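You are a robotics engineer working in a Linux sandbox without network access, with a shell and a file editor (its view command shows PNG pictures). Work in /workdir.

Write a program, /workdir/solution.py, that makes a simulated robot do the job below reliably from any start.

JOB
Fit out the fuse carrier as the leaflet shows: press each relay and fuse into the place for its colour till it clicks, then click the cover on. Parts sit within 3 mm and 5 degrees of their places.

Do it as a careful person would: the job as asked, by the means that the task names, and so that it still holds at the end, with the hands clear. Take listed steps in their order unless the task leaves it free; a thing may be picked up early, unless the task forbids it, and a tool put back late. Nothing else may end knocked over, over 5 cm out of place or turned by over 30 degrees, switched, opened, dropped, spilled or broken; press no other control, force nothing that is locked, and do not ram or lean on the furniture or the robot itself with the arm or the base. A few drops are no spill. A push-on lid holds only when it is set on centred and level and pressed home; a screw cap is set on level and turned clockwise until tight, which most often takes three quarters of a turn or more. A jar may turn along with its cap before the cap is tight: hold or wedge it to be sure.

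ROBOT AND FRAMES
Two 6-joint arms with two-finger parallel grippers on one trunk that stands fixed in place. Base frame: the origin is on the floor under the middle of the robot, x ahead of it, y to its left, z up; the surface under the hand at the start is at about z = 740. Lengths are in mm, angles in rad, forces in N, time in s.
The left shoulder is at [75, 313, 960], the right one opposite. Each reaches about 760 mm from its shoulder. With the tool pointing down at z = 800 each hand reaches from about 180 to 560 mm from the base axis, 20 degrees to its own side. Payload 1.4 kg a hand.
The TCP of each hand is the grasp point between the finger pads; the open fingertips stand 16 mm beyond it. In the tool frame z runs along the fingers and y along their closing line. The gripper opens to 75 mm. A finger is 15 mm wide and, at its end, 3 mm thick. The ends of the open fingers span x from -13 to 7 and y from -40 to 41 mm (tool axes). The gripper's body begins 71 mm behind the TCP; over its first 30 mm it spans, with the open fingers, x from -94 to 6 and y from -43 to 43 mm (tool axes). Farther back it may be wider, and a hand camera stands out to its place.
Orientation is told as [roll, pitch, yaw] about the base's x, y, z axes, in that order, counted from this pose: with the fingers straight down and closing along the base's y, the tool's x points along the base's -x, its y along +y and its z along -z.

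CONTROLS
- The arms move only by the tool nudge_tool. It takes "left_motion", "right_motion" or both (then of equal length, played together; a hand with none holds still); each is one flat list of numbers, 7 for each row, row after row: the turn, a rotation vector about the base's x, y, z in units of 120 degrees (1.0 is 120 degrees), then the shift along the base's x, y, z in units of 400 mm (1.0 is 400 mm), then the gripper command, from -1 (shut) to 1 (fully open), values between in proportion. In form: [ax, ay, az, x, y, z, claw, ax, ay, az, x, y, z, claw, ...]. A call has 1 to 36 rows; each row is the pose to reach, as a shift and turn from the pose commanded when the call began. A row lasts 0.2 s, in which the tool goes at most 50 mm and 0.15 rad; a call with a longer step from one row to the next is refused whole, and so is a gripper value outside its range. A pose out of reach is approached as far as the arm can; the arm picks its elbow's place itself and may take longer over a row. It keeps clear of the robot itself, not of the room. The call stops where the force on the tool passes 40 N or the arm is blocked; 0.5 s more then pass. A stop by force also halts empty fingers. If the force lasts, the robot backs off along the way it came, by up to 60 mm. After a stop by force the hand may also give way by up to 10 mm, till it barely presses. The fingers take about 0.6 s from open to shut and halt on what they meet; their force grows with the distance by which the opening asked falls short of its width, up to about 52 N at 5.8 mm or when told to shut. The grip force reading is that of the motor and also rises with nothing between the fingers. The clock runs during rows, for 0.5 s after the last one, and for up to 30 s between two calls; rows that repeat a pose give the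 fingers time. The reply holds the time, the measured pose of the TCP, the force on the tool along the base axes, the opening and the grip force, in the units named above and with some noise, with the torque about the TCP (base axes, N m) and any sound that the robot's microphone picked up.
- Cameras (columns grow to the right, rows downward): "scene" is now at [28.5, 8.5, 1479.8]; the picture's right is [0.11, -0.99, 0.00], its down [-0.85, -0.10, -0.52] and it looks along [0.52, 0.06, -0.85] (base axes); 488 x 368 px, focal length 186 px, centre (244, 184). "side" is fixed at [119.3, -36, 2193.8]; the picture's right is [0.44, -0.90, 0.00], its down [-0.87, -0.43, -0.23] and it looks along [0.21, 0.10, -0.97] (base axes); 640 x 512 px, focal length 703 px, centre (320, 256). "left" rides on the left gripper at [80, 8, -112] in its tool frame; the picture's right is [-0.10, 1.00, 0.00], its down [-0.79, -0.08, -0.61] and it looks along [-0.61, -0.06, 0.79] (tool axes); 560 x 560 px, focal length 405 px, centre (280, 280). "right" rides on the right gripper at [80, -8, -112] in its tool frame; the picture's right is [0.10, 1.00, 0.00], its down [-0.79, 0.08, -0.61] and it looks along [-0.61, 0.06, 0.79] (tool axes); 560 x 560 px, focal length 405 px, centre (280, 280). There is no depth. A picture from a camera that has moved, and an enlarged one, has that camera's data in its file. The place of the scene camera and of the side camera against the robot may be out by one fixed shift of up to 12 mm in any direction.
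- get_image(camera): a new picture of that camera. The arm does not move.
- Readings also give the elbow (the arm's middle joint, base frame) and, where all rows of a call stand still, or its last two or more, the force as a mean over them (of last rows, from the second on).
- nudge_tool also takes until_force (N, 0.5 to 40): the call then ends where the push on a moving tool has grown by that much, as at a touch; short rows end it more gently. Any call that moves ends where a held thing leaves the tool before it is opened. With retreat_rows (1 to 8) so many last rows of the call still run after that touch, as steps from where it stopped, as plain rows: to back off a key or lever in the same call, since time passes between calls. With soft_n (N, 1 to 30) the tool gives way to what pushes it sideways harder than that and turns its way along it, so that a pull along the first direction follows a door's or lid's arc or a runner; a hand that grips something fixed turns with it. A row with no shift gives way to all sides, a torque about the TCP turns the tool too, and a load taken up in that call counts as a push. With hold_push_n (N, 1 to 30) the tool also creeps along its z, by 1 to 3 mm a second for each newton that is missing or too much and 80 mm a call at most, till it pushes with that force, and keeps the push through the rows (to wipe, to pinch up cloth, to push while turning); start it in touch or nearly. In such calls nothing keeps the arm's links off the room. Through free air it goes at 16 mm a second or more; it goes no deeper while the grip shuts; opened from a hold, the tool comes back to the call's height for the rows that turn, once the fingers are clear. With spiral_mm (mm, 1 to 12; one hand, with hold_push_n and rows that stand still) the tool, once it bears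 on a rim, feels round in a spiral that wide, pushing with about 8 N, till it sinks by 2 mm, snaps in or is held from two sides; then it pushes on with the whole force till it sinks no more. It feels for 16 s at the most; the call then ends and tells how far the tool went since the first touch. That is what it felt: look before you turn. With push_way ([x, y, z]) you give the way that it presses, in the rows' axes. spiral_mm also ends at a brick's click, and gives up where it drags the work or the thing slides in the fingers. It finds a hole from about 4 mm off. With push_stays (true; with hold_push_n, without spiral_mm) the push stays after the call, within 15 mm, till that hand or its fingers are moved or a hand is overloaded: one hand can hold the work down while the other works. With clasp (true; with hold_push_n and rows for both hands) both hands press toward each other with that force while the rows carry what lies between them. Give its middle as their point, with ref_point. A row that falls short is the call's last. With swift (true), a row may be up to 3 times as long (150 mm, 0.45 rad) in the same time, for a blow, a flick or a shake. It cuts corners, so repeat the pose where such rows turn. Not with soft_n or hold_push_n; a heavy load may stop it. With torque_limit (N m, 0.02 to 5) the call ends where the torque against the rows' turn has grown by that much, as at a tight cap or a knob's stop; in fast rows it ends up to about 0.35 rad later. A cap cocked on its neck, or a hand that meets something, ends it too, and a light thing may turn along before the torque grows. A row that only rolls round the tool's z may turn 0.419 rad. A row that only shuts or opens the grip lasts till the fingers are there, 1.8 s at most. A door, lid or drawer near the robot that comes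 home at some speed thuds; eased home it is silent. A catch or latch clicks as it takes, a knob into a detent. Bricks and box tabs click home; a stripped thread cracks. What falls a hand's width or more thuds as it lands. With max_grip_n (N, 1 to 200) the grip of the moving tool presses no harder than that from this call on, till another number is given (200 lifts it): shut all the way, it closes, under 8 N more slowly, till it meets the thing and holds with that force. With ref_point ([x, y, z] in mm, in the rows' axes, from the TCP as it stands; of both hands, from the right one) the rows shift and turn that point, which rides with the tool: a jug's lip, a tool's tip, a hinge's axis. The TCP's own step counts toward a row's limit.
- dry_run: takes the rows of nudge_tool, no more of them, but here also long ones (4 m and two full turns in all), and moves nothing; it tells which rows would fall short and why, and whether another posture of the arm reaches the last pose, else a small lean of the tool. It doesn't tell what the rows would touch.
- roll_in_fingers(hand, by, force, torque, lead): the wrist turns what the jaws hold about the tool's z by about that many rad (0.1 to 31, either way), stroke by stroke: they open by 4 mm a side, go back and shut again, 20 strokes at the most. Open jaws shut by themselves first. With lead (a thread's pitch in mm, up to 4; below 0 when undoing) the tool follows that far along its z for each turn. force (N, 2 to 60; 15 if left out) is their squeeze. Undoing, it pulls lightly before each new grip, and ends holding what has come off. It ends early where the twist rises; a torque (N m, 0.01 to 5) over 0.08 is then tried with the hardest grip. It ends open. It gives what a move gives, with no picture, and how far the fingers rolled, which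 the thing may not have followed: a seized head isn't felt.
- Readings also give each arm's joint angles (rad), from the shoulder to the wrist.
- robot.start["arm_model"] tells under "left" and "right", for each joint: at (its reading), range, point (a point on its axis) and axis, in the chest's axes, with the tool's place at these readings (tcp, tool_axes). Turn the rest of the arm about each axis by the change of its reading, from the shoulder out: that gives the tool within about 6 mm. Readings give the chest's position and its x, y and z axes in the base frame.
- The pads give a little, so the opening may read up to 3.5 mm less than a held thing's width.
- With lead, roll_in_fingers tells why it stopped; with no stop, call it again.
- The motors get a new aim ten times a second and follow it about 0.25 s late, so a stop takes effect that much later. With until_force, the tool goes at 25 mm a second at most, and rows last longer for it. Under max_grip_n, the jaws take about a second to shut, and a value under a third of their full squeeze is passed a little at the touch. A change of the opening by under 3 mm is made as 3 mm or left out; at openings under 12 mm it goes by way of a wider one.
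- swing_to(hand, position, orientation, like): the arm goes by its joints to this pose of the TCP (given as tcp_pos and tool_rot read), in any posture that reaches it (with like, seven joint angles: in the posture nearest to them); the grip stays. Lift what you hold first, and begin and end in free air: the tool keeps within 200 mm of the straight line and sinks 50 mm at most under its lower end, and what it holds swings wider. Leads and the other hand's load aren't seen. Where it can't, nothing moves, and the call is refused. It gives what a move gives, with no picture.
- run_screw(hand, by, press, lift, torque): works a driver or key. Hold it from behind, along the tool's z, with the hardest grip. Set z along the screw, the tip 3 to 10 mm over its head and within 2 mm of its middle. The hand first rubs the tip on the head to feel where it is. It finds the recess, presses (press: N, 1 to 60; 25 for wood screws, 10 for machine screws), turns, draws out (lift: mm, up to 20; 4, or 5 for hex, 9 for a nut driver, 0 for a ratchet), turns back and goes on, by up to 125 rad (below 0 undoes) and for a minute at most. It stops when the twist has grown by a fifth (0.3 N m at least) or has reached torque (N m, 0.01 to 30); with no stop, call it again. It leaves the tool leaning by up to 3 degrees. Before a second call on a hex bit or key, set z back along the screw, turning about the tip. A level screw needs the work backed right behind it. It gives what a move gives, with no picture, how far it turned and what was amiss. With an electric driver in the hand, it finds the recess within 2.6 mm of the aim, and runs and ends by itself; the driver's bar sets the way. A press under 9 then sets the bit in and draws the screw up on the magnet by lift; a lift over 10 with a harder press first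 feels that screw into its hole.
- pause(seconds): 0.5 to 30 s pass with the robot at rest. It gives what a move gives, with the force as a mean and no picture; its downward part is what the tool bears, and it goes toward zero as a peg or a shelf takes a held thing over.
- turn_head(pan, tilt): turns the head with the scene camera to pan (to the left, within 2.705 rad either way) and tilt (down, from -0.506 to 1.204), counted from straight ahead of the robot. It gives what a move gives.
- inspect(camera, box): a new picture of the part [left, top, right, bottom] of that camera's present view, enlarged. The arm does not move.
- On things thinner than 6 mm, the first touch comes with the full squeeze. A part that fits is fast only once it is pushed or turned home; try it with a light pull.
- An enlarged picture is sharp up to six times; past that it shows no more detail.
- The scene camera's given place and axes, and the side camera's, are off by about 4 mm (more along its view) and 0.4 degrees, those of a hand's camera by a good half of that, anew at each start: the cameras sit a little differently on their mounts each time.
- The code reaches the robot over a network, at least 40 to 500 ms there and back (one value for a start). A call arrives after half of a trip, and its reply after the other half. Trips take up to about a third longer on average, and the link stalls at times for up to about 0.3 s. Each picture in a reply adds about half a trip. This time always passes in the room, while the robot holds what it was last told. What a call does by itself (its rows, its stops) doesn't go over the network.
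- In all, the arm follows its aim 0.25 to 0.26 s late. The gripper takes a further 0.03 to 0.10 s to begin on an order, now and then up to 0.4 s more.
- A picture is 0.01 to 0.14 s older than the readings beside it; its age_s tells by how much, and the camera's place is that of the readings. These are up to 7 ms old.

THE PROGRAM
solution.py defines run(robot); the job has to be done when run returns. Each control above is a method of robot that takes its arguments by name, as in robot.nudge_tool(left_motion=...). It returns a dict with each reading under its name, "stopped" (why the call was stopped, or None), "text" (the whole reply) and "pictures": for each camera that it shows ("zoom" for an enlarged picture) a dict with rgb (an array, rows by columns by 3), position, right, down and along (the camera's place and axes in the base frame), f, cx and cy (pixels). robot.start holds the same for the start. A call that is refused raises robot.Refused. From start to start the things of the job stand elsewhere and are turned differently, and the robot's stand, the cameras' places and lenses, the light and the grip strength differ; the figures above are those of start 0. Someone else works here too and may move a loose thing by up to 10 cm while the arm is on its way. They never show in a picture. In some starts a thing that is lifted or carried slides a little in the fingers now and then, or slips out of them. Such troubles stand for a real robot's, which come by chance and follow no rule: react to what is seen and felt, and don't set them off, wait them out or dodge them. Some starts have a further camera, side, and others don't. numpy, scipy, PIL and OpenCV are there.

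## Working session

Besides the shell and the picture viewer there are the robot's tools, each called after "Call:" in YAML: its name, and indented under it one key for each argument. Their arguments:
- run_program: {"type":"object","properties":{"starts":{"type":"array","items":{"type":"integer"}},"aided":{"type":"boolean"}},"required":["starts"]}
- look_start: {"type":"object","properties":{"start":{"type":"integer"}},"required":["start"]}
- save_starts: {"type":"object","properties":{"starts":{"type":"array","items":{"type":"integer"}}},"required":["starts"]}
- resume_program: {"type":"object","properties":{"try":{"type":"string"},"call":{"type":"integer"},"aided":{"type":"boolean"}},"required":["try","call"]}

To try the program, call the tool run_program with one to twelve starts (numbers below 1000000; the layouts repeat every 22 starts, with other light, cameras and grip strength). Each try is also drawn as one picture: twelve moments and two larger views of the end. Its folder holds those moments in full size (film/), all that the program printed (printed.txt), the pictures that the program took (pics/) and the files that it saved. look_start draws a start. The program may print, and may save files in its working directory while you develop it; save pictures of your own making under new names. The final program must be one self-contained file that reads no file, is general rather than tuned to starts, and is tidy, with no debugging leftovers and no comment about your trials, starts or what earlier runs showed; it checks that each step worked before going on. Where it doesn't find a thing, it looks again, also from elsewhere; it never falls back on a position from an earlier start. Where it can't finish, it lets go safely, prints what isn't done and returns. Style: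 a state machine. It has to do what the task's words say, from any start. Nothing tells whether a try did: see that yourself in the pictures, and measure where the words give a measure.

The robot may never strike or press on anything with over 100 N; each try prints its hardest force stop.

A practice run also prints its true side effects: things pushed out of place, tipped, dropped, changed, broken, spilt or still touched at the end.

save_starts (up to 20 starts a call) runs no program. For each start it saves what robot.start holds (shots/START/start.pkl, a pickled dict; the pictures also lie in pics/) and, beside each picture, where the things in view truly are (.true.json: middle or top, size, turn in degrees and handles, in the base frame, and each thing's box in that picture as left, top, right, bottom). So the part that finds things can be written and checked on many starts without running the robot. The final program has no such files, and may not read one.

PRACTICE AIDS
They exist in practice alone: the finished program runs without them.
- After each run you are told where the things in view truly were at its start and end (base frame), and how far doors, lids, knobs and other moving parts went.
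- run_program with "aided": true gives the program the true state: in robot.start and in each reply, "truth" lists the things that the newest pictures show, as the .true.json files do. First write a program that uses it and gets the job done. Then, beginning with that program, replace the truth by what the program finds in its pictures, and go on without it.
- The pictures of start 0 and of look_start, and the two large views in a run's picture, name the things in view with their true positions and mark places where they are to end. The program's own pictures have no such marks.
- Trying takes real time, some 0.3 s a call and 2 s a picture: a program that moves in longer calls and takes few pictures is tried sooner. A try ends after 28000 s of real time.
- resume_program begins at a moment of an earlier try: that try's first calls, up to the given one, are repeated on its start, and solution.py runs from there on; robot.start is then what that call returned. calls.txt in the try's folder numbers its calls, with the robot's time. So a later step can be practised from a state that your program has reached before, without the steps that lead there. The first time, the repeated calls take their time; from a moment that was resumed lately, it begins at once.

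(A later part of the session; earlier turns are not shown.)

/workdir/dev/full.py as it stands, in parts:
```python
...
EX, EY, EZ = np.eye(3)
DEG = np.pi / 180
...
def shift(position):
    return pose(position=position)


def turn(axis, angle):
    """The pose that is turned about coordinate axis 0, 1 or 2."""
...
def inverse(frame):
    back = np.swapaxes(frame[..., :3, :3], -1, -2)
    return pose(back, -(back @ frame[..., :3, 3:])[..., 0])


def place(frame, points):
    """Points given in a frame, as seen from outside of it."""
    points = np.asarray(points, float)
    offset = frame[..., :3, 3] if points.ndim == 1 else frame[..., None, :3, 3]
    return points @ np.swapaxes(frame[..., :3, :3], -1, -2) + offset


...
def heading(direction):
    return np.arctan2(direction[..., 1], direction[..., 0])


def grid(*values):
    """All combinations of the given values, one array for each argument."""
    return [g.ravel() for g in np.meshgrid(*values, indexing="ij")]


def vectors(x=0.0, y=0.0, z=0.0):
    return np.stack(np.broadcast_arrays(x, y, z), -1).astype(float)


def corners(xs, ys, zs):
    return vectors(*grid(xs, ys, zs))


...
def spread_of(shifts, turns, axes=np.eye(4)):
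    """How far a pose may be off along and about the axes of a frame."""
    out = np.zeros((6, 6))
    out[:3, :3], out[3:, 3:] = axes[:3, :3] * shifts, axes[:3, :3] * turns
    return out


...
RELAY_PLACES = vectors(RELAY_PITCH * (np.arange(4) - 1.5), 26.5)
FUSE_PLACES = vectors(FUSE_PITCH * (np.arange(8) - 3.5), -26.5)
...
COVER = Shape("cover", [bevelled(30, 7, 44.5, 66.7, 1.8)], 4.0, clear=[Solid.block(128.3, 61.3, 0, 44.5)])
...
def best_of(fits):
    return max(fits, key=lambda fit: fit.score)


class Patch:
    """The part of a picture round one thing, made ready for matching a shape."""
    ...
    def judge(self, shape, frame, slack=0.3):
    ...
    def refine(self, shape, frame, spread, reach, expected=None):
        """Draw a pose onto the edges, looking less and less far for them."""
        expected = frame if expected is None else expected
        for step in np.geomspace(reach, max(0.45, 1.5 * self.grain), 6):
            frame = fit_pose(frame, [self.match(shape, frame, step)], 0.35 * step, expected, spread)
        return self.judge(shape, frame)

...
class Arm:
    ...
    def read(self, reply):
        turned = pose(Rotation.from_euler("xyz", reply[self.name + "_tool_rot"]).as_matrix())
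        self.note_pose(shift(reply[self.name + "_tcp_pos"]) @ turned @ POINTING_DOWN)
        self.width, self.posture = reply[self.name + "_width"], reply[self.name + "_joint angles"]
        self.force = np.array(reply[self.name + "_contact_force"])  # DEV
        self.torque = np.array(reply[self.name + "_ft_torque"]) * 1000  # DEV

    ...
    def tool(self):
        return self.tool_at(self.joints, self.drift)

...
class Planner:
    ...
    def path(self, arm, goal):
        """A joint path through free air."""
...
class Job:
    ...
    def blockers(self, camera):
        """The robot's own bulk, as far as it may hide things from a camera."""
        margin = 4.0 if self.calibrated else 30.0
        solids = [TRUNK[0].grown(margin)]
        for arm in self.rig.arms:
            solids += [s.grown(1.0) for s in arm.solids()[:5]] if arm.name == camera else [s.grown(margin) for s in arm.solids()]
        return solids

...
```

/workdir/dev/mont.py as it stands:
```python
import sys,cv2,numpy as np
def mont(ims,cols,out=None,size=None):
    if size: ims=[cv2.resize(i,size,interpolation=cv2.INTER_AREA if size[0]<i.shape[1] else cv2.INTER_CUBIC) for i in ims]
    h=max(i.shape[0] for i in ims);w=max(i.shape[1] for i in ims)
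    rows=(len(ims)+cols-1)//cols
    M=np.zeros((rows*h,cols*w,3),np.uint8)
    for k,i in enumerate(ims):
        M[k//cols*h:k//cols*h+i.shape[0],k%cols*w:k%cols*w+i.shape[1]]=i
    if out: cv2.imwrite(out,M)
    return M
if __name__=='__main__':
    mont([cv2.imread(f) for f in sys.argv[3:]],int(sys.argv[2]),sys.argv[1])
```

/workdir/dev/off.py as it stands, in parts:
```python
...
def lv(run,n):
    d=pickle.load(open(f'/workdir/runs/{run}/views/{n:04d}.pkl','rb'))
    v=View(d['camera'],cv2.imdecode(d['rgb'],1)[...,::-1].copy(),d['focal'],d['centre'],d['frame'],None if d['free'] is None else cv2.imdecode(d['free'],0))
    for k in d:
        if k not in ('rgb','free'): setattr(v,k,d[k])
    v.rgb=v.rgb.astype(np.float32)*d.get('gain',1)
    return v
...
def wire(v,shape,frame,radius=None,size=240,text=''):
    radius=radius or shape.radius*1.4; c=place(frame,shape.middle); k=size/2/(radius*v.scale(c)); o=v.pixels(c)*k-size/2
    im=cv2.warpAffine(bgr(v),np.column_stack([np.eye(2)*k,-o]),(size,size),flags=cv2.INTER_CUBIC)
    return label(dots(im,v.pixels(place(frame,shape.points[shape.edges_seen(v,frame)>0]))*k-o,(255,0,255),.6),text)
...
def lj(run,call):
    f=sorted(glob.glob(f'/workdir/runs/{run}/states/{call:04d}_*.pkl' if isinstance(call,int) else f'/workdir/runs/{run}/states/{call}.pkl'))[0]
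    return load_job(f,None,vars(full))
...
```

View /workdir/v/m1.png

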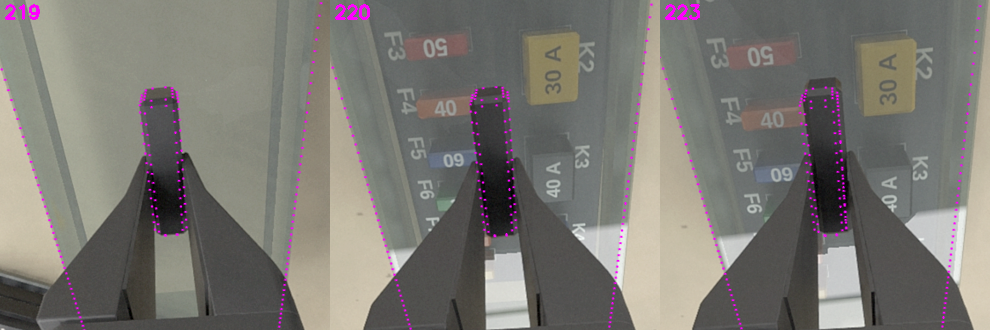

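```bash
cd /workdir/dev && cat > u9.py <<'E'
from off import *
import re,os
np.set_printoptions(precision=1)
E={}
for run in sys.argv[1:]:
    k=0
    for l in open(f'/workdir/runs/{run}/log.txt'):
        if 'head sees cover' in l:
            n=int(l.split()[1][1:]); v=lv(run,n); k+=1
            if run=='025_start5' and 2<k<18: continue
            cov=[t for t in v.truth if 'cover' in t['name']][0]
            R=np.array([t['centre'] for t in v.truth if t['name']=='relay']); F=np.array([t['centre'] for t in v.truth if t['name']=='blade fuse'])
            if len(R)<4 or len(F)<8: continue
            yaw=heading(R.mean(0)-F.mean(0))-heading(RELAY_PLACES.mean(0)-FUSE_PLACES.mean(0))
            P=np.vstack([RELAY_PLACES,FUSE_PLACES]); A=np.vstack([R,F])
            for _ in range(3):
                Q=place(turn(2,yaw),P-P.mean(0))[:,:2]; B=(A-A.mean(0))[:,:2]; B=B[cdist(Q,B).argmin(1)]
                yaw+=(Q[:,0]*B[:,1]-Q[:,1]*B[:,0]).sum()/(Q**2).sum()
            o=A.mean(0)-place(turn(2,yaw),P.mean(0)); o[2]=780
            d=place(turn(2,-yaw),np.array(cov['centre'])-o)
            st=[os.path.basename(f)[:-4] for f in sorted(glob.glob(f'/workdir/runs/{run}/states/*')) if int(os.path.basename(f)[:4])<v.call][-1]
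            job=lj(run,st); arm=job.holder
            for a in job.rig.arms: a.joints,a.drift,a.hold=(v.arms[a.name][x] for x in ('joints','drift','hold'))
            frame=arm.tool@arm.hold; car=job.scene.carrier
            patch=Patch(v,place(frame,COVER.middle),COVER.radius+15,'dark',job.blockers('scene'),330)
            out=[]
            for name,sp in (('fix',spread_of((3,3,.01),(1e-4,1e-4,.02))),('tilt',spread_of((3,3,.01),.02)),('all',spread_of(3,.02))):
                fit=best_of(patch.refine(COVER,frame@shift(s),sp,3) for s in corners((0,-3,3),(0,-3,3),0))
                f=inverse(car)@fit.frame; box=place(f,corners((-128.5,128.5),(-61.5,61.5),(0,67)))[:,2]+780
                e=place(f,33.4*EZ)-d; E.setdefault(name,[]).append(np.r_[e,np.ptp(box)-np.ptp(cov['foot_top_z'])])
                out+=[e,f'{np.ptp(box)-67:.0f}',f'{fit.score:.0f}|']
            print(run[4:],n,'true',np.ptp(cov['foot_top_z'])-67,*out,f[:2,2]/DEG)
for k,e in E.items(): print(k,np.mean(e,0),np.std(e,0))
E
python u9.py 028_start13 028_start4 028_start7 028_start11 028_start12 026_start0 026_start1 025_start5 025_start9 025_start10 | cut -c1-170
```

```text
start13 222 true 14.0 [ 0.9 -0.4 -1.4] 0 192| [ 0.9 -0.3 -1.4] 3 192| [ 0.6 -1.2 -0.1] 1 193| [ 0.2 -0.3]
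start13 225 true 8.0 [ 1.5 -1.2 -5.5] 2 195| [ 1.8 -5.7 -5.5] 11 197| [ 1.6 -6.3 -4.4] 11 198| [2.1 0.9]
start13 234 true 1.0 [ 0.3 -0.3 -0.6] 1 253| [ 0.3 -0.5 -0.6] 3 257| [ 0.3 -0.5 -0.6] 3 257| [-0.2 -0.8]
start4 222 true 2.0 [-0.4  0.6 -1.4] 1 167| [-0.5 -0.  -1.4] 5 176| [-0.3 -0.8 -0.2] 6 176| [-0.6 -1.6]
start7 231 true 7.0 [-0.8 -1.5  0.8] 2 207| [-0.6 -1.4  0.8] 5 204| [-0.6 -4.4  5.5] 8 216| [-1.   1.5]
start11 258 true 16.0 [-0.6 -1.1  1.6] 15 252| [-0.6 -1.   1.5] 15 252| [-0.5 -0.8  1.2] 15 252| [3.1 0.4]
start12 226 true 3.0 [ 0.2  0.3 -0.5] 2 246| [ 0.2  0.2 -0.5] 3 251| [ 0.3  0.5 -0.9] 3 250| [-0.3 -0.7]
start0 293 true 2.0 [ 0.3 -0.3 -0.5] 3 241| [ 0.3 -0.4 -0.5] 2 248| [ 0.3 -0.6 -0.1] 2 248| [ 0.3 -0.5]
start1 223 true 3.0 [-0.1 -0.2 -0.2] 2 258| [-0.1 -0.4 -0.2] 1 262| [-0.1 -0.4 -0.2] 1 262| [-0.2 -0.2]
start5 237 true 6.0 [ 0.4  0.3 -1. ] 6 214| [ 0.6  0.3 -1.1] 4 216| [ 0.3 -0.8  0.9] 8 221| [-1.6 -0.4]
start5 240 true 6.0 [-0.4 -0.9 -0.2] 5 202| [-0.3 -0.7 -0.2] 6 204| [-0.4 -1.5  1. ] 8 206| [-1.7 -0.1]
start5 290 true 2.0 [-0.3 -2.6  2.4] 6 214| [-0.5 -2.5  2.4] 9 220| [-0.4 -1.3  0.3] 5 219| [-0.9 -0.6]
start5 295 true 18.0 [-1.3 -3.5  2.6] 1 186| [ 0.5 -3.3  2.6] 13 198| [-0.3 -1.9  1.1] 21 213| [-3.8 -1.8]
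start5 298 true 12.0 [ 1.  -1.2 -4. ] 1 202| [ 0.8  2.3 -4.1] 10 213| [ 0.4 -0.2  0.1] 11 226| [-0.8  3.6]
start5 301 true 11.0 [-0.6 -1.2 -2.9] 3 202| [-0.8 -1.2 -3. ] 8 207| [ 0.3 -1.4  0.3] 11 216| [-1.2  2.6]
start5 304 true 8.0 [-0.7 -3.8 -2.3] 4 189| [ 0.3  0.7 -2.3] 8 207| [ 0.2 -1.   0.9] 8 217| [-0.6  2.6]
start9 233 true 7.0 [ 0.2 -1.2  0.2] 6 262| [ 0.2 -1.2  0.2] 6 272| [ 0.2 -0.8 -0.3] 5 272| [-1.2  0.1]
start9 236 true 7.0 [-0.5 -1.7  0.2] 7 266| [-0.5 -1.8  0.2] 6 274| [-0.3 -1.1 -0.8] 5 274| [-1.   0.4]
start10 206 true 7.0 [-0.1 -0.5 -0.1] 6 204| [-0.1 -0.4 -0.1] 6 205| [-0.2 -1.2  1. ] 7 205| [1.1 0.8]
fix [-0.  -1.1 -0.7 -3.6] [0.7 1.2 2.  5.2]
tilt [ 0.1 -0.9 -0.7 -0.8] [0.6 1.6 1.9 3.6]
all [ 0.1 -1.4  0.2 -0. ] [0.5 1.5 1.7 3.5]
```

```bash
cd /workdir/dev && python - <<'E'
s=open('u9.py').read()
s=s.replace("(('fix',spread_of((3,3,.01),(1e-4,1e-4,.02))),('tilt',spread_of((3,3,.01),.02)),('all',spread_of(3,.02)))","(('a',spread_of((3,3,.3),.02)),('all',spread_of(3,.02)))")
s=s.replace("fit=best_of(patch.refine(COVER,frame@shift(s),sp,3) for s in corners((0,-3,3),(0,-3,3),0))",
"""x,y,z,a,b=grid((-3,0,3),(-3,0,3),(-3,0,3),(-.045,0,.045),(-.045,0,.045))
                S=frame@shift(vectors(x,y,z)+COVER.middle)@turn(0,a)@turn(1,b)@shift(-COVER.middle)
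                S=sorted(S,key=lambda s:-patch.judge(COVER,s,1.5).score)[:8]
                fit=best_of(patch.refine(COVER,s,sp,3) for s in [frame]+S)""")
open('u9b.py','w').write(s)
E
time python u9b.py 028_start13 028_start4 028_start7 028_start11 028_start12 026_start0 026_start1 025_start5 025_start9 025_start10 | cut -c1-170; python - <<'E'
from off import *
v=lv('028_start13',222); a=v.arms['left']
w=lv('028_start7',231); b=[a for a in w.arms.values() if a['hold'] is not None][0]
cv2.imwrite('/workdir/v/m1.png',np.hstack([wire(v,COVER,a['tool']@a['hold'],160,520),wire(w,COVER,b['tool']@b['hold'],160,520)])[80:440])
E
```

```text
start13 222 true 14.0 [-0.2 -2.3  1.7] 15 210| [-0.  -1.6  0.7] 16 210| [-3.  -1.1]
start13 225 true 8.0 [ 1.7 -6.6 -8.4] 9 206| [ 1.7 -6.5 -8.6] 9 206| [-0.7  2.6]
start13 234 true 1.0 [ 0.3 -0.5 -0.6] 3 257| [ 0.3 -0.5 -0.6] 3 257| [-0.2 -0.8]
start4 222 true 2.0 [-0.3 -1.7  1.5] 9 177| [-0.4 -0.5 -0.5] 6 176| [-0.6 -1.6]
start7 231 true 7.0 [-0.6 -1.4  0.8] 5 204| [-0.6 -4.6  5.7] 8 216| [-1.   1.6]
start11 258 true 16.0 [-0.6 -1.   1.4] 15 252| [-0.5 -0.6  0.7] 14 253| [3.  0.1]
start12 226 true 3.0 [ 0.2  0.3 -0.6] 3 251| [ 0.3  0.4 -0.8] 3 251| [-0.3 -0.7]
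start0 293 true 2.0 [ 0.3 -0.4 -0.4] 2 248| [ 0.3 -0.6 -0.1] 2 248| [ 0.3 -0.5]
start1 223 true 3.0 [-0.1 -0.4 -0.2] 1 262| [-0.1 -0.4 -0.1] 1 262| [-0.2 -0.2]
start5 237 true 6.0 [ 0.5  0.2 -0.9] 5 217| [ 0.3 -0.8  0.9] 8 221| [-1.7 -0.4]
start5 240 true 6.0 [-0.3 -0.9 -0. ] 6 205| [-0.4 -1.5  1. ] 8 206| [-1.7 -0.1]
start5 290 true 2.0 [-0.5 -2.4  2.2] 9 220| [-0.4 -1.5  0.6] 6 220| [-1.  -0.6]
start5 295 true 18.0 [-0.3 -2.7  2.4] 25 214| [-0.3 -2.3  1.6] 23 213| [-4.1 -2.1]
start5 298 true 12.0 [ 0.4  0.3 -0.8] 10 224| [ 0.3 -0.8  1. ] 13 228| [-1.1  3.7]
start5 301 true 11.0 [ 0.7 -3.2  0.1] 8 220| [ 0.8 -3.1  0. ] 8 219| [0.5 2.9]
start5 304 true 8.0 [ 0.2 -0.9  0.8] 8 217| [ 0.1 -1.4  1.6] 9 219| [-0.8  2.7]
start9 233 true 7.0 [ 0.2 -1.  -0. ] 6 272| [ 0.2 -0.9 -0.3] 6 272| [-1.2  0.2]
start9 236 true 7.0 [-0.4 -1.5 -0.2] 6 274| [-0.4 -1.2 -0.8] 6 275| [-1.1  0.4]
start10 206 true 7.0 [-0.1 -0.4 -0.1] 6 205| [-0.1 -1.1  0.9] 6 205| [1.1 0.8]
a [ 0.1 -1.4 -0.1  0.5] [0.5 1.6 2.2 3. ]
all [ 0.1 -1.5  0.2  0.7] [0.5 1.6 2.5 2.1]
real	0m36.117s
user	0m35.895s
sys	0m0.465s
```

View /workdir/v/m1.png

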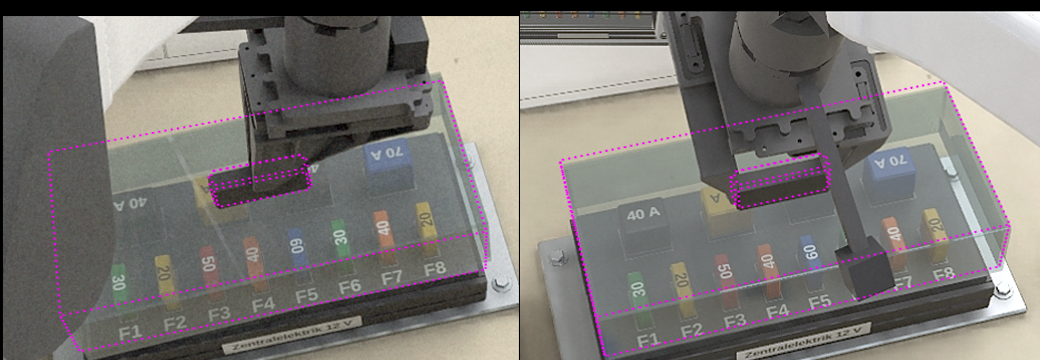

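```bash
cd /workdir && wc -l src/*.py && cat src/l_job.py
```

```text
   175 src/a_geometry.py
    68 src/b_kinematics.py
   142 src/c_vision.py
   139 src/d_carrier.py
    71 src/e_shapes.py
   176 src/f_sight.py
    53 src/g_hand.py
   288 src/h_robot.py
    62 src/i_calibration.py
   271 src/j_scene.py
   381 src/k_planner.py
   616 src/l_job.py
  2442 total
# ------------------------------------------------------------------ the job

class State(Enum):
    FIND_CARRIER = auto()
    CALIBRATE = auto()
    READ_LEAFLET = auto()
    CHOOSE = auto()
    SEARCH = auto()
    APPROACH = auto()
    DRAG = auto()
    GRASP = auto()
    DECIDE = auto()
    HAND_OVER = auto()
    PUT_DOWN = auto()
    SET_IN = auto()
    PRESS = auto()
    CHECK = auto()
    PRESS_AGAIN = auto()
    REVIEW = auto()
    RECOVER = auto()
    FINISH = auto()
    END = auto()


PARKED = np.array([1.2, -0.3, 1.9, 1.3, 0.0, 0.0])   # the left arm's joints; the right arm mirrors them
HEAD_POSES = [(0.0, 1.0), (0.45, 0.95), (-0.45, 0.95), (0.0, 0.75)]
# Where a part is set down, in turn: along the camera's line of sight, in which its place is least sure, and across it.
PROBES = vectors((0, 0, 1.6, -1.6, 3, -3, 0, 0), (0, 0, 0, 0, 0, 0, 1.5, -1.5))
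PUSHES = (22.0, 32.0, 42.0)   # N
MOST_SETBACKS, MOST_STATES = 14, 1200   # for one socket, and for the whole job


class Job:
    """The state machine. Each state is the method of the same name, which returns the next state."""

    def __init__(self, robot):
        self.rig = Rig(robot)
        self.scene = self.planner = None
        self.state = State.FIND_CARRIER
        self.head_turns = 0
        self.calibrated = False
        self.socket = None   # the place that is being filled
        self.thing = None    # the thing for it
        self.reach = None    # the hand's next planned pose on it
        self.seen = None     # the thing's pose as that hand's camera saw it
        self.early_setbacks = 0

    def run(self):
        for _ in range(MOST_STATES):
            trace("STATE", self.state.name, self.socket and self.socket.name)
            try:
                self.state = getattr(self, self.state.name.lower())()
            except Setback as setback:
                trace("SETBACK", setback)
                self.state = State.END if self.state is State.FINISH else State.RECOVER
            if self.state is State.END:
                break
        self.report()

    def report(self):
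        if not (self.scene and self.scene.sockets):
            print("Not done: the carrier or the leaflet could not be made out, so nothing is fitted.")
        elif undone := [socket.name for socket in self.scene.sockets if not socket.home]:
            print("Not done:", ", ".join(undone))
        else:
            print("Done: all relays and fuses and the cover are home.")

    # Moving and looking

    @property
    def holder(self):
        return next((arm for arm in self.rig.arms if arm.part), None)

    def travel(self, arm, joints):
        if stopped := self.rig.follow(arm, self.planner.path(arm, joints) if self.planner else [joints]):
            raise Setback(stopped)
        self.rig.anchor(arm)

    def glide(self, arm, tool, **options):
        if stopped := self.rig.glide(arm, tool, **options):
            raise Setback(stopped)

    def step_aside(self, arm, move):
        """Shift the tool if there is room for it there; tells whether that worked."""
        tool = shift(move) @ arm.tool
        joints = np.array([arm.joints, arm.joints_for(tool)])
        before, after = self.planner.room(arm, joints, arm.width, self.scene.obstacles())
        return joint_room(joints[1]) > -0.03 and after > min(before, 0) and not self.rig.glide(arm, tool)

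    def park(self, *arms):
        for arm in arms:
            joints = PARKED * (np.sign(arm.base[1]), 1, 1, 1, 1, 1)
            if np.abs(arm.joints - joints).max() > 0.06:
                self.travel(arm, joints)

    def let_go(self, arm, gap=5.0):
        self.rig.set_opening(arm, min(arm.spread + 2 * gap, FULL_OPENING))
        arm.part = arm.hold = None

    def blockers(self, camera):
        """The robot's own bulk, as far as it may hide things from a camera."""
        margin = 4.0 if self.calibrated else 30.0
        solids = [TRUNK[0].grown(margin)]
        for arm in self.rig.arms:
            solids += [s.grown(1.0) for s in arm.solids()[:5]] if arm.name == camera else [s.grown(margin) for s in arm.solids()]
        return solids

    def look_at(self, camera, shape, frame, border):
        return self.rig.look(camera, (place(frame, shape.corners)[:, None] + border * COMPASS).reshape(-1, 3))

    def turn_head(self):
        self.rig.turn_head(*HEAD_POSES[self.head_turns % len(HEAD_POSES)])
        self.head_turns += 1

    def survey(self):
        self.park(*self.rig.arms)
        self.scene.overview = self.rig.panorama(np.vstack([WORK_AREA, (950, 0, TABLE_HEIGHT + 270)]), zoom=4)
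        self.scene.update(self.scene.overview, self.blockers("scene"))

    def align_head(self):
        """Correct the head camera's pose so that it sees the carrier where it is known to be."""
        carrier = self.scene.carrier
        view = self.rig.look("scene", place(carrier, corners((-170, 170), (-100, 100), 0)))
        seen = fit_carrier(view, match_carrier(view, carrier, 30), spread_of(20, 0.01), self.scene.seated())
        if seen is None:
            raise Setback("the head camera doesn't make out the carrier")
        self.rig.head_error = self.rig.head_error @ inverse(view.frame) @ carrier @ inverse(seen) @ view.frame

    def sight_carrier(self, arm):
        """The carrier's pose as this hand's camera sees it now, or None."""
        view = self.rig.look(arm.name)
        blockers = self.blockers(arm.name) + self.scene.solids(opaque=True)[len(CARRIER_SOLIDS):]
        blockers += [piece.at(arm.tool @ arm.hold) for piece in arm.part.shape.opaque] if arm.part else []
        spread = spread_of(4, 0.01)
        seen = fit_carrier(view, self.scene.carrier, spread, blockers)
        if seen is None:
            seen = fit_carrier(view, match_carrier(view, self.scene.carrier, 12), spread, blockers)
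        return seen

    def sight_seat(self, arm):
        """Measure the held part and its seat against each other; gives the seat's pose, or None."""
        self.check_hold(arm)
        carrier = self.sight_carrier(arm)
        if self.socket.shape is COVER:   # only the head sees the whole of it
            carrier = self.scene.carrier if carrier is None else carrier
            frame = arm.tool @ arm.hold
            view = self.look_at("scene", COVER, frame, 15)
            view.frame = carrier @ inverse(self.scene.carrier) @ view.frame
            patch = Patch(view, place(frame, COVER.middle), COVER.radius + 15, "dark", self.blockers("scene"), 330)
            fit = best_of(patch.refine(COVER, frame @ shift(start), spread_of((3, 3, 0.01), (1e-4, 1e-4, 0.02)), 3)
                          for start in corners((0, -3, 3), (0, -3, 3), 0))
            trace("  head sees cover", fit.support, fit.shown, offset_between(frame, fit.frame) / [1, 1, 1, DEG, DEG, DEG], to_twist(inverse(carrier) @ fit.frame))
            if fit.support > 0.4:
                arm.hold = inverse(arm.tool) @ fit.frame
        return None if carrier is None else carrier @ self.reach.frame

    def sight_socket(self, socket, arm=None):
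        """The fit of the part in a socket, in a hand's camera or else the head's; None if the carrier isn't made out."""
        scene, shape, seat = self.scene, socket.shape, self.scene.carrier @ socket.seat
        camera, carrier = (arm.name, self.sight_carrier(arm)) if arm else ("scene", scene.carrier)
        if carrier is None:
            return None
        if not arm:
            self.park(*self.rig.arms)
        view = self.look_at(camera, shape, carrier @ socket.seat, 14)
        view.frame = scene.carrier @ inverse(carrier) @ view.frame
        others = [] if shape is COVER else scene.solids(socket, opaque=True)[len(CARRIER_SOLIDS):]
        patch = Patch(view, place(seat, shape.middle), shape.radius + 14, socket.colour, self.blockers(camera) + others, 250)
        spread = spread_of((0.5, 0.5, 3), 0.04) if arm else spread_of((0.05, 0.05, 3), 0.03)
        fit = best_of(patch.refine(shape, raised(seat, height), spread, 2.0) for height in (0, 3, 6, 9))
        trace("  sits", socket.name, socket.clicked, fit.support, fit.fill, fit.shown, offset_between(seat, fit.frame) / [1, 1, 1, DEG, DEG, DEG])
        return fit

    def check_grip(self, arm):
        if not -5.0 < arm.width - arm.spread < 2.5:
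            arm.part = arm.hold = None
            raise Setback(f"the fingers are {arm.width:.0f} mm apart, so they don't hold the part")

    def check_hold(self, arm):
        """See that the hand still holds its part, and measure how it sits in the fingers."""
        self.check_grip(arm)
        shape = arm.part.shape
        view = self.look_at(arm.name, shape, arm.tool @ arm.hold, 8)
        tool, blockers = arm.tool, self.blockers(arm.name)
        patch = Patch(view, place(tool @ arm.hold, shape.middle), shape.radius + 8, arm.part.colour, blockers, 220)

        def best_fit(angles, depth, tilt):
            x, z, angle = grid((-3, 0, 3), (-3, 0, 3, 6), np.radians(angles))
            starts = tool @ shift(vectors(x, 0, z + 8)) @ turn(1, angle) @ shift(-8 * EZ) @ arm.hold
            starts = sorted(starts, key=lambda start: -patch.judge(shape, start, 1.0).score)[:2 + len(angles)]
            spread = spread_of((3, 0.5, 0.02 if shape is COVER else depth), (0.008, tilt, 0.008), tool @ TOWARD_FINGERTIPS)
            return best_of(patch.refine(shape, start, spread, 2.0) for start in [tool @ arm.hold] + starts)

        fit = best_fit([0], 0.5, 0.001)
        if fit.support < 0.7:   # a turn between the pads is hard to see, so it takes clear evidence
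            turned = best_fit([-20, -10, 0, 10, 20], 3, 0.05)
            fit = turned if turned.support > 0.45 and turned.score > fit.score + 0.15 * abs(fit.score) + 3 else fit
        trace("  hold", arm.name, arm.width, fit.support, fit.fill, fit.shown, offset_between(arm.hold, inverse(tool) @ fit.frame) / [1, 1, 1, DEG, DEG, DEG])
        if fit.support < 0.3:
            raise Setback("the held part isn't made out")
        arm.hold = inverse(tool) @ fit.frame

    def close_on(self, arm, thing, frame):
        """Shut the fingers on a thing at this pose, which centres and squares it between them."""
        hold = inverse(arm.tool) @ frame
        self.rig.set_opening(arm, 0.0)
        face = hold[:3, np.abs(hold[1, :3]).argmax()]
        middle = place(hold, thing.shape.middle)
        square = from_twist(np.r_[0, 0, 0, np.cross(face * np.sign(face[1]), EY)])
        arm.part, arm.hold = thing, shift(middle * (1, 0, 1)) @ square @ shift(-middle) @ hold
        self.check_grip(arm)

    def settle(self, arm, tool, tolerance, axis, tries=4):
        """Glide to a pose till the tool is within a tolerance of it, across an axis; gives a lead to go on with."""
        lead = np.zeros(3)
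        for attempt in range(tries):
            self.glide(arm, shift(lead) @ tool)
            miss = place(arm.tool, FINGERTIP) - place(tool, FINGERTIP)
            trace("  settle", miss)
            if length(np.cross(miss, axis)) < tolerance and abs(miss @ axis) < 2.5 * tolerance:
                break
            lead -= 0.5 * np.clip(miss, -3, 3) * (attempt > 0)
        return 0.6 * lead

    def push_home(self, arm, tool, point):
        """Push straight down, harder each time, till the part clicks."""
        clicks = self.rig.clicks
        for force in PUSHES:
            stopped = self.rig.push(arm, tool, point, force)
            trace("  push", force, self.rig.clicks - clicks, offset_between(tool, arm.tool) / [1, 1, 1, DEG, DEG, DEG], arm.force)
            if self.rig.clicks > clicks or stopped or (arm.tool - tool)[2, 3] > 7:
                break
        self.socket.clicked |= self.rig.clicks > clicks

    # The states

    def find_carrier(self):
        rig = self.rig
        self.park(*rig.arms)
        self.turn_head()
        rig.balance_on_table([rig.picture("scene")], TABLE_HEIGHT, [])
        for guess in carrier_guesses(rig.look("scene", corners((250, 800), (-480, 480), TABLE_HEIGHT)), TABLE_HEIGHT):
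            view = rig.look("scene", place(guess, corners((-175, 175), (-105, 105), 0)))
            for half_turn in HALF_TURNS:
                seen = fit_carrier(view, match_carrier(view, guess @ half_turn, 40), spread_of(20, 0.02), rough=True)
                if seen is not None:
                    self.scene = Scene(shift((*seen[:2, 3], TABLE_HEIGHT + CARRIER_HEIGHT)) @ turn(2, heading(seen[:3, 0])))
                    self.planner = Planner(rig, self.scene)
                    self.align_head()
                    self.survey()
                    return State.CALIBRATE
        raise Setback("the carrier isn't in sight")

    def calibrate(self):
        rig, scene = self.rig, self.scene
        calibration = Calibration(rig.arms, scene.carrier)
        for arm in rig.arms:
            rig.set_opening(arm, FULL_OPENING)
            views, postures, sightings = [], [], calibration.sightings[arm.name]

            def liking(joints, sights):
                if len(sightings) < 2:
                    return -3 * sights[:, 2] - abs(joints[:, 5] - (0.7, -0.7, 0.0)[len(views) % 3])
                return cdist(joints * (1, 1, 1, 1, 1.5, 0.7), np.array(postures) * (1, 1, 1, 1, 1.5, 0.7)).min(1) - 1.5 * sights[:, 2]

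            while len(sightings) < 12:
                joints = self.planner.vantage(arm, calibration.carrier[:3, 3], (300, 380) if len(sightings) < 2 else (190, 300), liking)
                if joints is None or len(views) > 24:
                    raise Setback("too few views of the carrier")
                self.travel(arm, joints)
                view = rig.look(arm.name)
                views.append(view)
                postures.append(joints)
                rough = len(sightings) < 3
                guess = match_carrier(view, calibration.carrier, 60 if rough else 20)
                seen = fit_carrier(view, guess, spread_of(30, 0.2), rough=rough)
                if seen is not None:
                    calibration.add(arm, view, seen)
            tips = find_fingertips([view.rgb for view in views], views[0], arm.drawn_mount, arm.width)
            if tips is not None:
                trace("tips", place(arm.drawn_mount, tips), place(arm.mount, tips))
                calibration.fingertips[arm.name] = tips
            rig.balance_on_table(views[3:], scene.table, scene.solids())
            self.park(arm)
        calibration.solve()
        trace("calibrated", calibration.carrier[:3, 3], [(a.errors[0] / DEG, a.errors[3, :3]) for a in rig.arms])
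        self.calibration = calibration  # DEV
        scene.carrier_moved(calibration.carrier)
        self.align_head()
        self.calibrated = True
        return State.READ_LEAFLET
< truncated lines 306-345 >
...    self.park(self.rig.other(arm))
            joints = self.planner.vantage(arm, spot, (240, 380), lambda _, sights: -4 * sights[:, 2])
            if joints is not None:
                self.travel(arm, joints)
                scene.rediscover(self.rig.look(arm.name), socket.colour, self.blockers(arm.name))
                if things := scene.all_of(socket.shape, socket.colour):
                    self.thing = things[0]
                    return State.APPROACH
        raise Setback(f"no {socket.colour} {socket.shape.name} is to be seen")

    def approach(self):
        """Bring a hand up to the thing and look at it from there, till plan and sight agree."""
        thing, scene, planner = self.thing, self.scene, self.planner
        steps = planner.steps_to_go(self.socket)
        for leeway in (7, 11, 15, 19):
            reach = planner.pick(thing, steps)[0]
            if reach is None or thing.setbacks >= 3:
                reach = planner.drag(thing, steps) or reach
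            if reach is None:
                raise Setback("the thing is out of reach")
            self.reach = reach
            arm, tool = reach.arm, thing.frame @ reach.grip
            trace("  reach", arm.name, thing.colour, thing.middle, reach.opening, Grips(thing.shape, reach.grip[None]).angle / DEG)
            self.park(self.rig.other(arm))
            arm.opening = reach.opening
            self.travel(arm, arm.joints_for(backed(tool)))
            view = self.look_at(arm.name, thing.shape, thing.frame, 22)
            fit = scene.examine(view, thing, self.blockers(arm.name))
            if fit is None:
                scene.things.remove(thing)
                scene.refuted.append(thing)
                scene.dismissed.clear()
                raise Setback("the thing isn't where it was")
            self.seen = min(fit.frame @ HALF_TURNS, key=lambda frame: length(offset_between(thing.frame, frame)[3:]))
            change = offset_between(tool, self.seen @ reach.grip)
            trace("  seen", fit.support, fit.fill, fit.shown, change / [1, 1, 1, DEG, DEG, DEG], place(self.seen, thing.shape.corners)[:, 2].min() - scene.table)
            thing.frame = scene.settled(thing.shape, self.seen, view)
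            near = length(change[:3]) < leeway and length(change[3:]) < (5 + leeway / 2) * DEG
            if near and joint_room(arm.joints_for(self.seen @ reach.grip)) > -0.06:
                return State.GRASP if reach.opening else State.DRAG
        raise Setback("the thing's pose stays unclear")

    def drag(self):
        arm, thing = self.reach.arm, self.thing
        start = self.seen @ self.reach.grip
        move = (self.reach.frame - thing.frame)[:3, 3] * (1, 1, 0)
        self.settle(arm, backed(start, 12), 1.5, start[:3, 2])
        self.glide(arm, raised(start, -1))
        self.glide(arm, raised(shift(move) @ start, -1), pace=5.0, force=self.reach.force)
        thing.frame = shift((arm.tool - start)[:3, 3] * (1, 1, 0)) @ thing.frame
        self.glide(arm, raised(backed(arm.tool, 15), 20))
        thing.setbacks = 0
        self.socket.setbacks += 0.5
        return State.CHOOSE

    def grasp(self):
        arm, thing = self.reach.arm, self.thing
        tool = self.seen @ self.reach.grip
        lead = self.settle(arm, backed(tool, 12 if thing.shape is FUSE else 20), 1.2, tool[:3, 2])
        for beyond in (0, 1, 1):
            self.glide(arm, backed(shift(lead) @ tool, -beyond))
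            if (short := (tool - arm.tool)[:3, 3] @ tool[:3, 2]) < 1.2:
                break
        trace("  at grasp", offset_between(tool, arm.tool) / [1, 1, 1, DEG, DEG, DEG], arm.force, short)
        if short > (3.5 if thing.shape is FUSE else 6):
            raise Setback("the fingers don't get down round the thing")
        self.close_on(arm, thing, self.seen)
        self.scene.things.remove(thing)
        tool = arm.tool
        self.glide(arm, raised(backed(tool, 5), 30))
        if (arm.tool - tool)[2, 3] < 10:
            self.glide(arm, tool)
            self.let_go(arm)
            raise Setback("the thing doesn't come up")
        return State.DECIDE

    def decide(self):
        """With a thing in the hand: seat it, pass it to the other hand, or lay it down for a better grip."""
        arm, planner, socket = self.holder, self.planner, self.socket
        self.check_hold(arm)
        held, grips = Grips(socket.shape, inverse(arm.hold)[None]), GRIPS[socket.shape]
        (cost,), (seat,) = planner.seatings(arm, held, socket)
        trace("  held", held.axis, held.angle / DEG, held.bite, place(held.tools[0], FINGERTIP), cost)
        if np.isfinite(cost):
            self.reach = Reach(arm, held.tools[0], 0.0, seat)
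            return State.SET_IN
        if held.from_side[0] and socket.shape is not COVER:
            own, wanted = (planner.seatings(a, grips, socket)[0] for a in (arm, self.rig.other(arm)))
            if np.isinf(np.minimum(own, wanted)[grips.axis != held.axis[0]]).all():
                wanted = np.where(abs(grips.angle + 0.15) < 0.3, 1 - grips.bite, np.inf)   # to stand it on the table
            self.reach = planner.handover(arm, wanted)
            if self.reach:
                return State.HAND_OVER
        return State.PUT_DOWN

    def hand_over(self):
        giver, reach = self.holder, self.reach
        taker, part = reach.arm, giver.part
        self.park(taker)
        self.travel(giver, giver.joints_for(reach.frame @ inverse(giver.hold)))
        taker.opening = reach.opening
        self.travel(taker, taker.joints_for(backed(reach.frame @ reach.grip)))
        planned = giver.hold
        self.check_hold(giver)
        slide = offset_between(planned, giver.hold)
        if length(slide[:3]) > 4 or length(slide[3:]) > 8 * DEG:
            raise Setback("the part has slid in the fingers")
        frame = giver.tool @ giver.hold
        for distance in (19, 0):
            view = self.look_at(taker.name, part.shape, frame, 12)
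            patch = Patch(view, place(frame, part.shape.middle), part.shape.radius + 12, part.colour, self.blockers(taker.name))
            spread = spread_of(3, (0.003, 0.003, 0.015), view.frame)
            fit = best_of([patch.refine(part.shape, frame, spread, 4), patch.search(part.shape, [frame], spread, level=False)])
            trace("  taker sees", fit.support, fit.fill, fit.shown, offset_between(frame, fit.frame) / [1, 1, 1, DEG, DEG, DEG])
            if fit.support < 0.35 or length((fit.frame - frame)[:3, 3]) > 12:
                raise Setback("the taking hand doesn't make out the part")
            frame = fit.frame
            tool = frame @ reach.grip
            self.settle(taker, backed(tool, distance), 1.2, tool[:3, 2], 3)
        self.close_on(taker, part, frame)
        self.let_go(giver)
        for arm, way in ((giver, -giver.tool[:3, 2]), (giver, -frame[:3, 2]), (taker, frame[:3, 2]), (taker, giver.tool[:3, 2])):
            if self.step_aside(arm, 45 * way):
                break
        self.park(giver)
        return State.DECIDE

    def put_down(self):
        arm = self.holder
        thing = self.thing = arm.part
        frame = self.planner.put_down(arm, self.planner.steps_to_go(self.socket))
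        self.park(self.rig.other(arm))
        self.travel(arm, arm.joints_for(raised(frame @ inverse(arm.hold), STANDOFF)))
        self.glide(arm, raised(frame @ inverse(arm.hold), 10))
        self.glide(arm, raised(frame @ inverse(arm.hold), -3), pace=3.0)
        trace("  laid", offset_between(frame, arm.tool @ arm.hold) / [1, 1, 1, DEG, DEG, DEG], frame[:3, 3])
        thing.frame, thing.setbacks = frame, 0
        self.let_go(arm, 6.0)
        self.scene.things.append(thing)
        self.glide(arm, backed(arm.tool))
        self.socket.setbacks += 0.5
        return State.APPROACH

    def set_in(self):
        """Bring the part over its place by sight and lower it till its blades or rim are in."""
        arm, socket = self.holder, self.socket
        entry, hover = socket.depth(socket.seat), 9 if socket.shape is COVER else 4
        self.park(self.rig.other(arm))
        tool = self.scene.carrier @ self.reach.frame @ inverse(arm.hold)
        self.travel(arm, arm.joints_for(raised(tool, entry + 28 + 2 * hover)))
        bias = np.zeros(3)
        for _ in range(6):
            for height in (6, 40, 80):
                self.glide(arm, raised(tool, entry + hover + height))
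                if (seat := self.sight_seat(arm)) is not None:
                    break
            else:
                raise Setback("the hand's camera doesn't make out the carrier")
            sight = turn(2, heading(seat[:3, 3] - (arm.tool @ arm.mount)[:3, 3]))
            self.seen = shift(place(sight, PROBES[socket.landings % len(PROBES)])) @ seat
            socket.landings += 1
            tool = self.seen @ inverse(arm.hold)
            lead = (self.settle(arm, raised(tool, entry + hover), 1.0, EZ, 3) - bias) * (1, 1, 0)
            clicks = self.rig.clicks
            self.glide(arm, raised(shift(lead) @ tool, entry - 2.5), pace=1.5)
            miss = (arm.tool @ arm.hold - self.seen)[:3, 3]
            trace("  landed", entry - miss[2], miss, arm.force)
            bias = np.clip(bias + 0.3 * miss, -1.2, 1.2)
            for force, least in ((6.0, -3.0), (10.0, 0.2 * entry)):
                if length(miss[:2]) > 2.5 or entry - miss[2] < least:
                    break
                self.rig.push(arm, raised(tool, 0.4 * entry), self.seen[:3, 3], force)
                miss = (arm.tool @ arm.hold - self.seen)[:3, 3]
                trace("  borne", entry - miss[2], miss, arm.force)
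                socket.clicked = self.rig.clicks > clicks
                if socket.clicked or miss[2] < 0.58 * entry:
                    return State.PRESS
        raise Setback("the part doesn't go in")

    def press(self):
        """Press the part home and let go; one that neither clicks nor stands in its place is lifted off again."""
        arm, socket = self.holder, self.socket
        self.push_home(arm, self.seen @ inverse(arm.hold), self.seen[:3, 3])
        if not socket.clicked and (seat := self.sight_seat(arm)) is not None:
            depth = socket.depth(socket.seat @ inverse(seat) @ arm.tool @ arm.hold)
            trace("  no click", depth)
            if depth < 2:
                raise Setback("the part has caught beside its place")
        self.let_go(arm, 4.0)
        socket.filled, socket.presses = True, 0
        self.glide(arm, backed(arm.tool))
        return State.CHECK

    def check(self):
        """See how the part sits in its place: with the hand's camera and, if that leaves a doubt, with the head's."""
        socket, scene, fits = self.socket, self.scene, []
        for arm in [None] if socket.shape is COVER else [self.reach.arm, None]:
            fit = self.sight_socket(socket, arm)
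            if fit and fit.fill > 0.4 and (fit.support > 0.35 or socket.clicked):
                fits.append(fit)
                socket.home = socket.holds(inverse(scene.carrier) @ fit.frame) and (socket.clicked or socket.presses > 1)
                if socket.home:
                    for each in self.rig.arms:
                        each.troubles.clear()
                    return State.REVIEW if sum(not s.home for s in scene.sockets) == 1 else State.CHOOSE
        if not fits:
            socket.filled = False
            raise Setback("the part isn't in its place")
        self.seen = max(fits, key=lambda fit: fit.support).frame
        if socket.presses < 3:
            return State.PRESS_AGAIN
        socket.filled = False
        self.thing = Thing(socket.shape, socket.colour, self.seen)
        scene.things.append(self.thing)
        return State.APPROACH

    def review(self):
        """Before the cover goes on, see that all the parts are still home."""
        for socket in self.scene.sockets[:-1]:
            fit = self.sight_socket(socket)
            if not socket.holds(inverse(self.scene.carrier) @ fit.frame) and socket.presses < 2:
                self.socket, self.seen, socket.home = socket, fit.frame, False
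                return State.PRESS_AGAIN if fit.fill > 0.4 else State.CHECK
        return State.CHOOSE

    def press_again(self):
        """Press a part that stands in its place, but not home, with the shut fingertips."""
        socket = self.socket
        socket.presses += 1
        socket.setbacks += 1
        if socket.setbacks > MOST_SETBACKS:
            return State.FINISH
        thing = Thing(socket.shape, socket.colour, self.seen)
        self.reach = reach = self.planner.touch(thing, [self.seen], self.scene.obstacles(socket), thing.top_spots()[:1], PUSHES[0])
        if reach is None:
            raise Setback("the part's top is out of reach")
        arm, tool = reach.arm, self.seen @ reach.grip
        self.park(self.rig.other(arm))
        arm.opening = 0.0
        self.travel(arm, arm.joints_for(raised(tool, STANDOFF)))
        self.settle(arm, raised(tool, 9), 1.0, EZ)
        self.glide(arm, raised(tool, -2), pace=2.0)
        self.push_home(arm, tool, thing.middle)
        self.glide(arm, raised(tool, 20))
        self.rig.set_opening(arm, 50.0)
        return State.CHECK

    def recover(self):
        """After a setback: get the hands clear, and go on from what is then found."""
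        if self.socket:
            self.socket.setbacks += 1
        else:
            self.early_setbacks += 1
        if self.thing:
            self.thing.setbacks += 1
        if (self.socket.setbacks if self.socket else 3 * self.early_setbacks) > MOST_SETBACKS:
            return State.FINISH
        if not self.calibrated:
            return State.FIND_CARRIER
        for arm in self.rig.arms:
            if arm.part and (self.rig.other(arm).part or arm.width < arm.spread - 5):
                self.let_go(arm)
            arm.troubles.append(arm.joints)
            obstacles = self.scene.obstacles() + ([] if arm.part else self.rig.other(arm).solids())
            if self.planner.room(arm, arm.joints, arm.width, obstacles, load_skin(arm)) < (10 if arm.part else 25):
                back, inward = -arm.tool[:3, 2], unit((arm.base - arm.tool[:3, 3]) * (1, 1, 0))
                if not arm.part:
                    self.rig.set_opening(arm, min(max(arm.opening, arm.width + 8), FULL_OPENING))
                for way in (EZ if arm.part else back, unit(back + EZ), unit(back + inward)):
                    if self.step_aside(arm, STANDOFF * way):
                        break
        if self.holder:
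            return State.DECIDE if self.thing.setbacks % 3 else State.PUT_DOWN
        if self.socket and self.socket.filled and not self.socket.home:
            return State.CHECK
        return State.CHOOSE if self.scene.sockets else State.READ_LEAFLET

    def finish(self):
        if self.holder:
            self.put_down()
        self.park(*self.rig.arms)
        return State.END


def run(robot):
    Job(robot).run()
```

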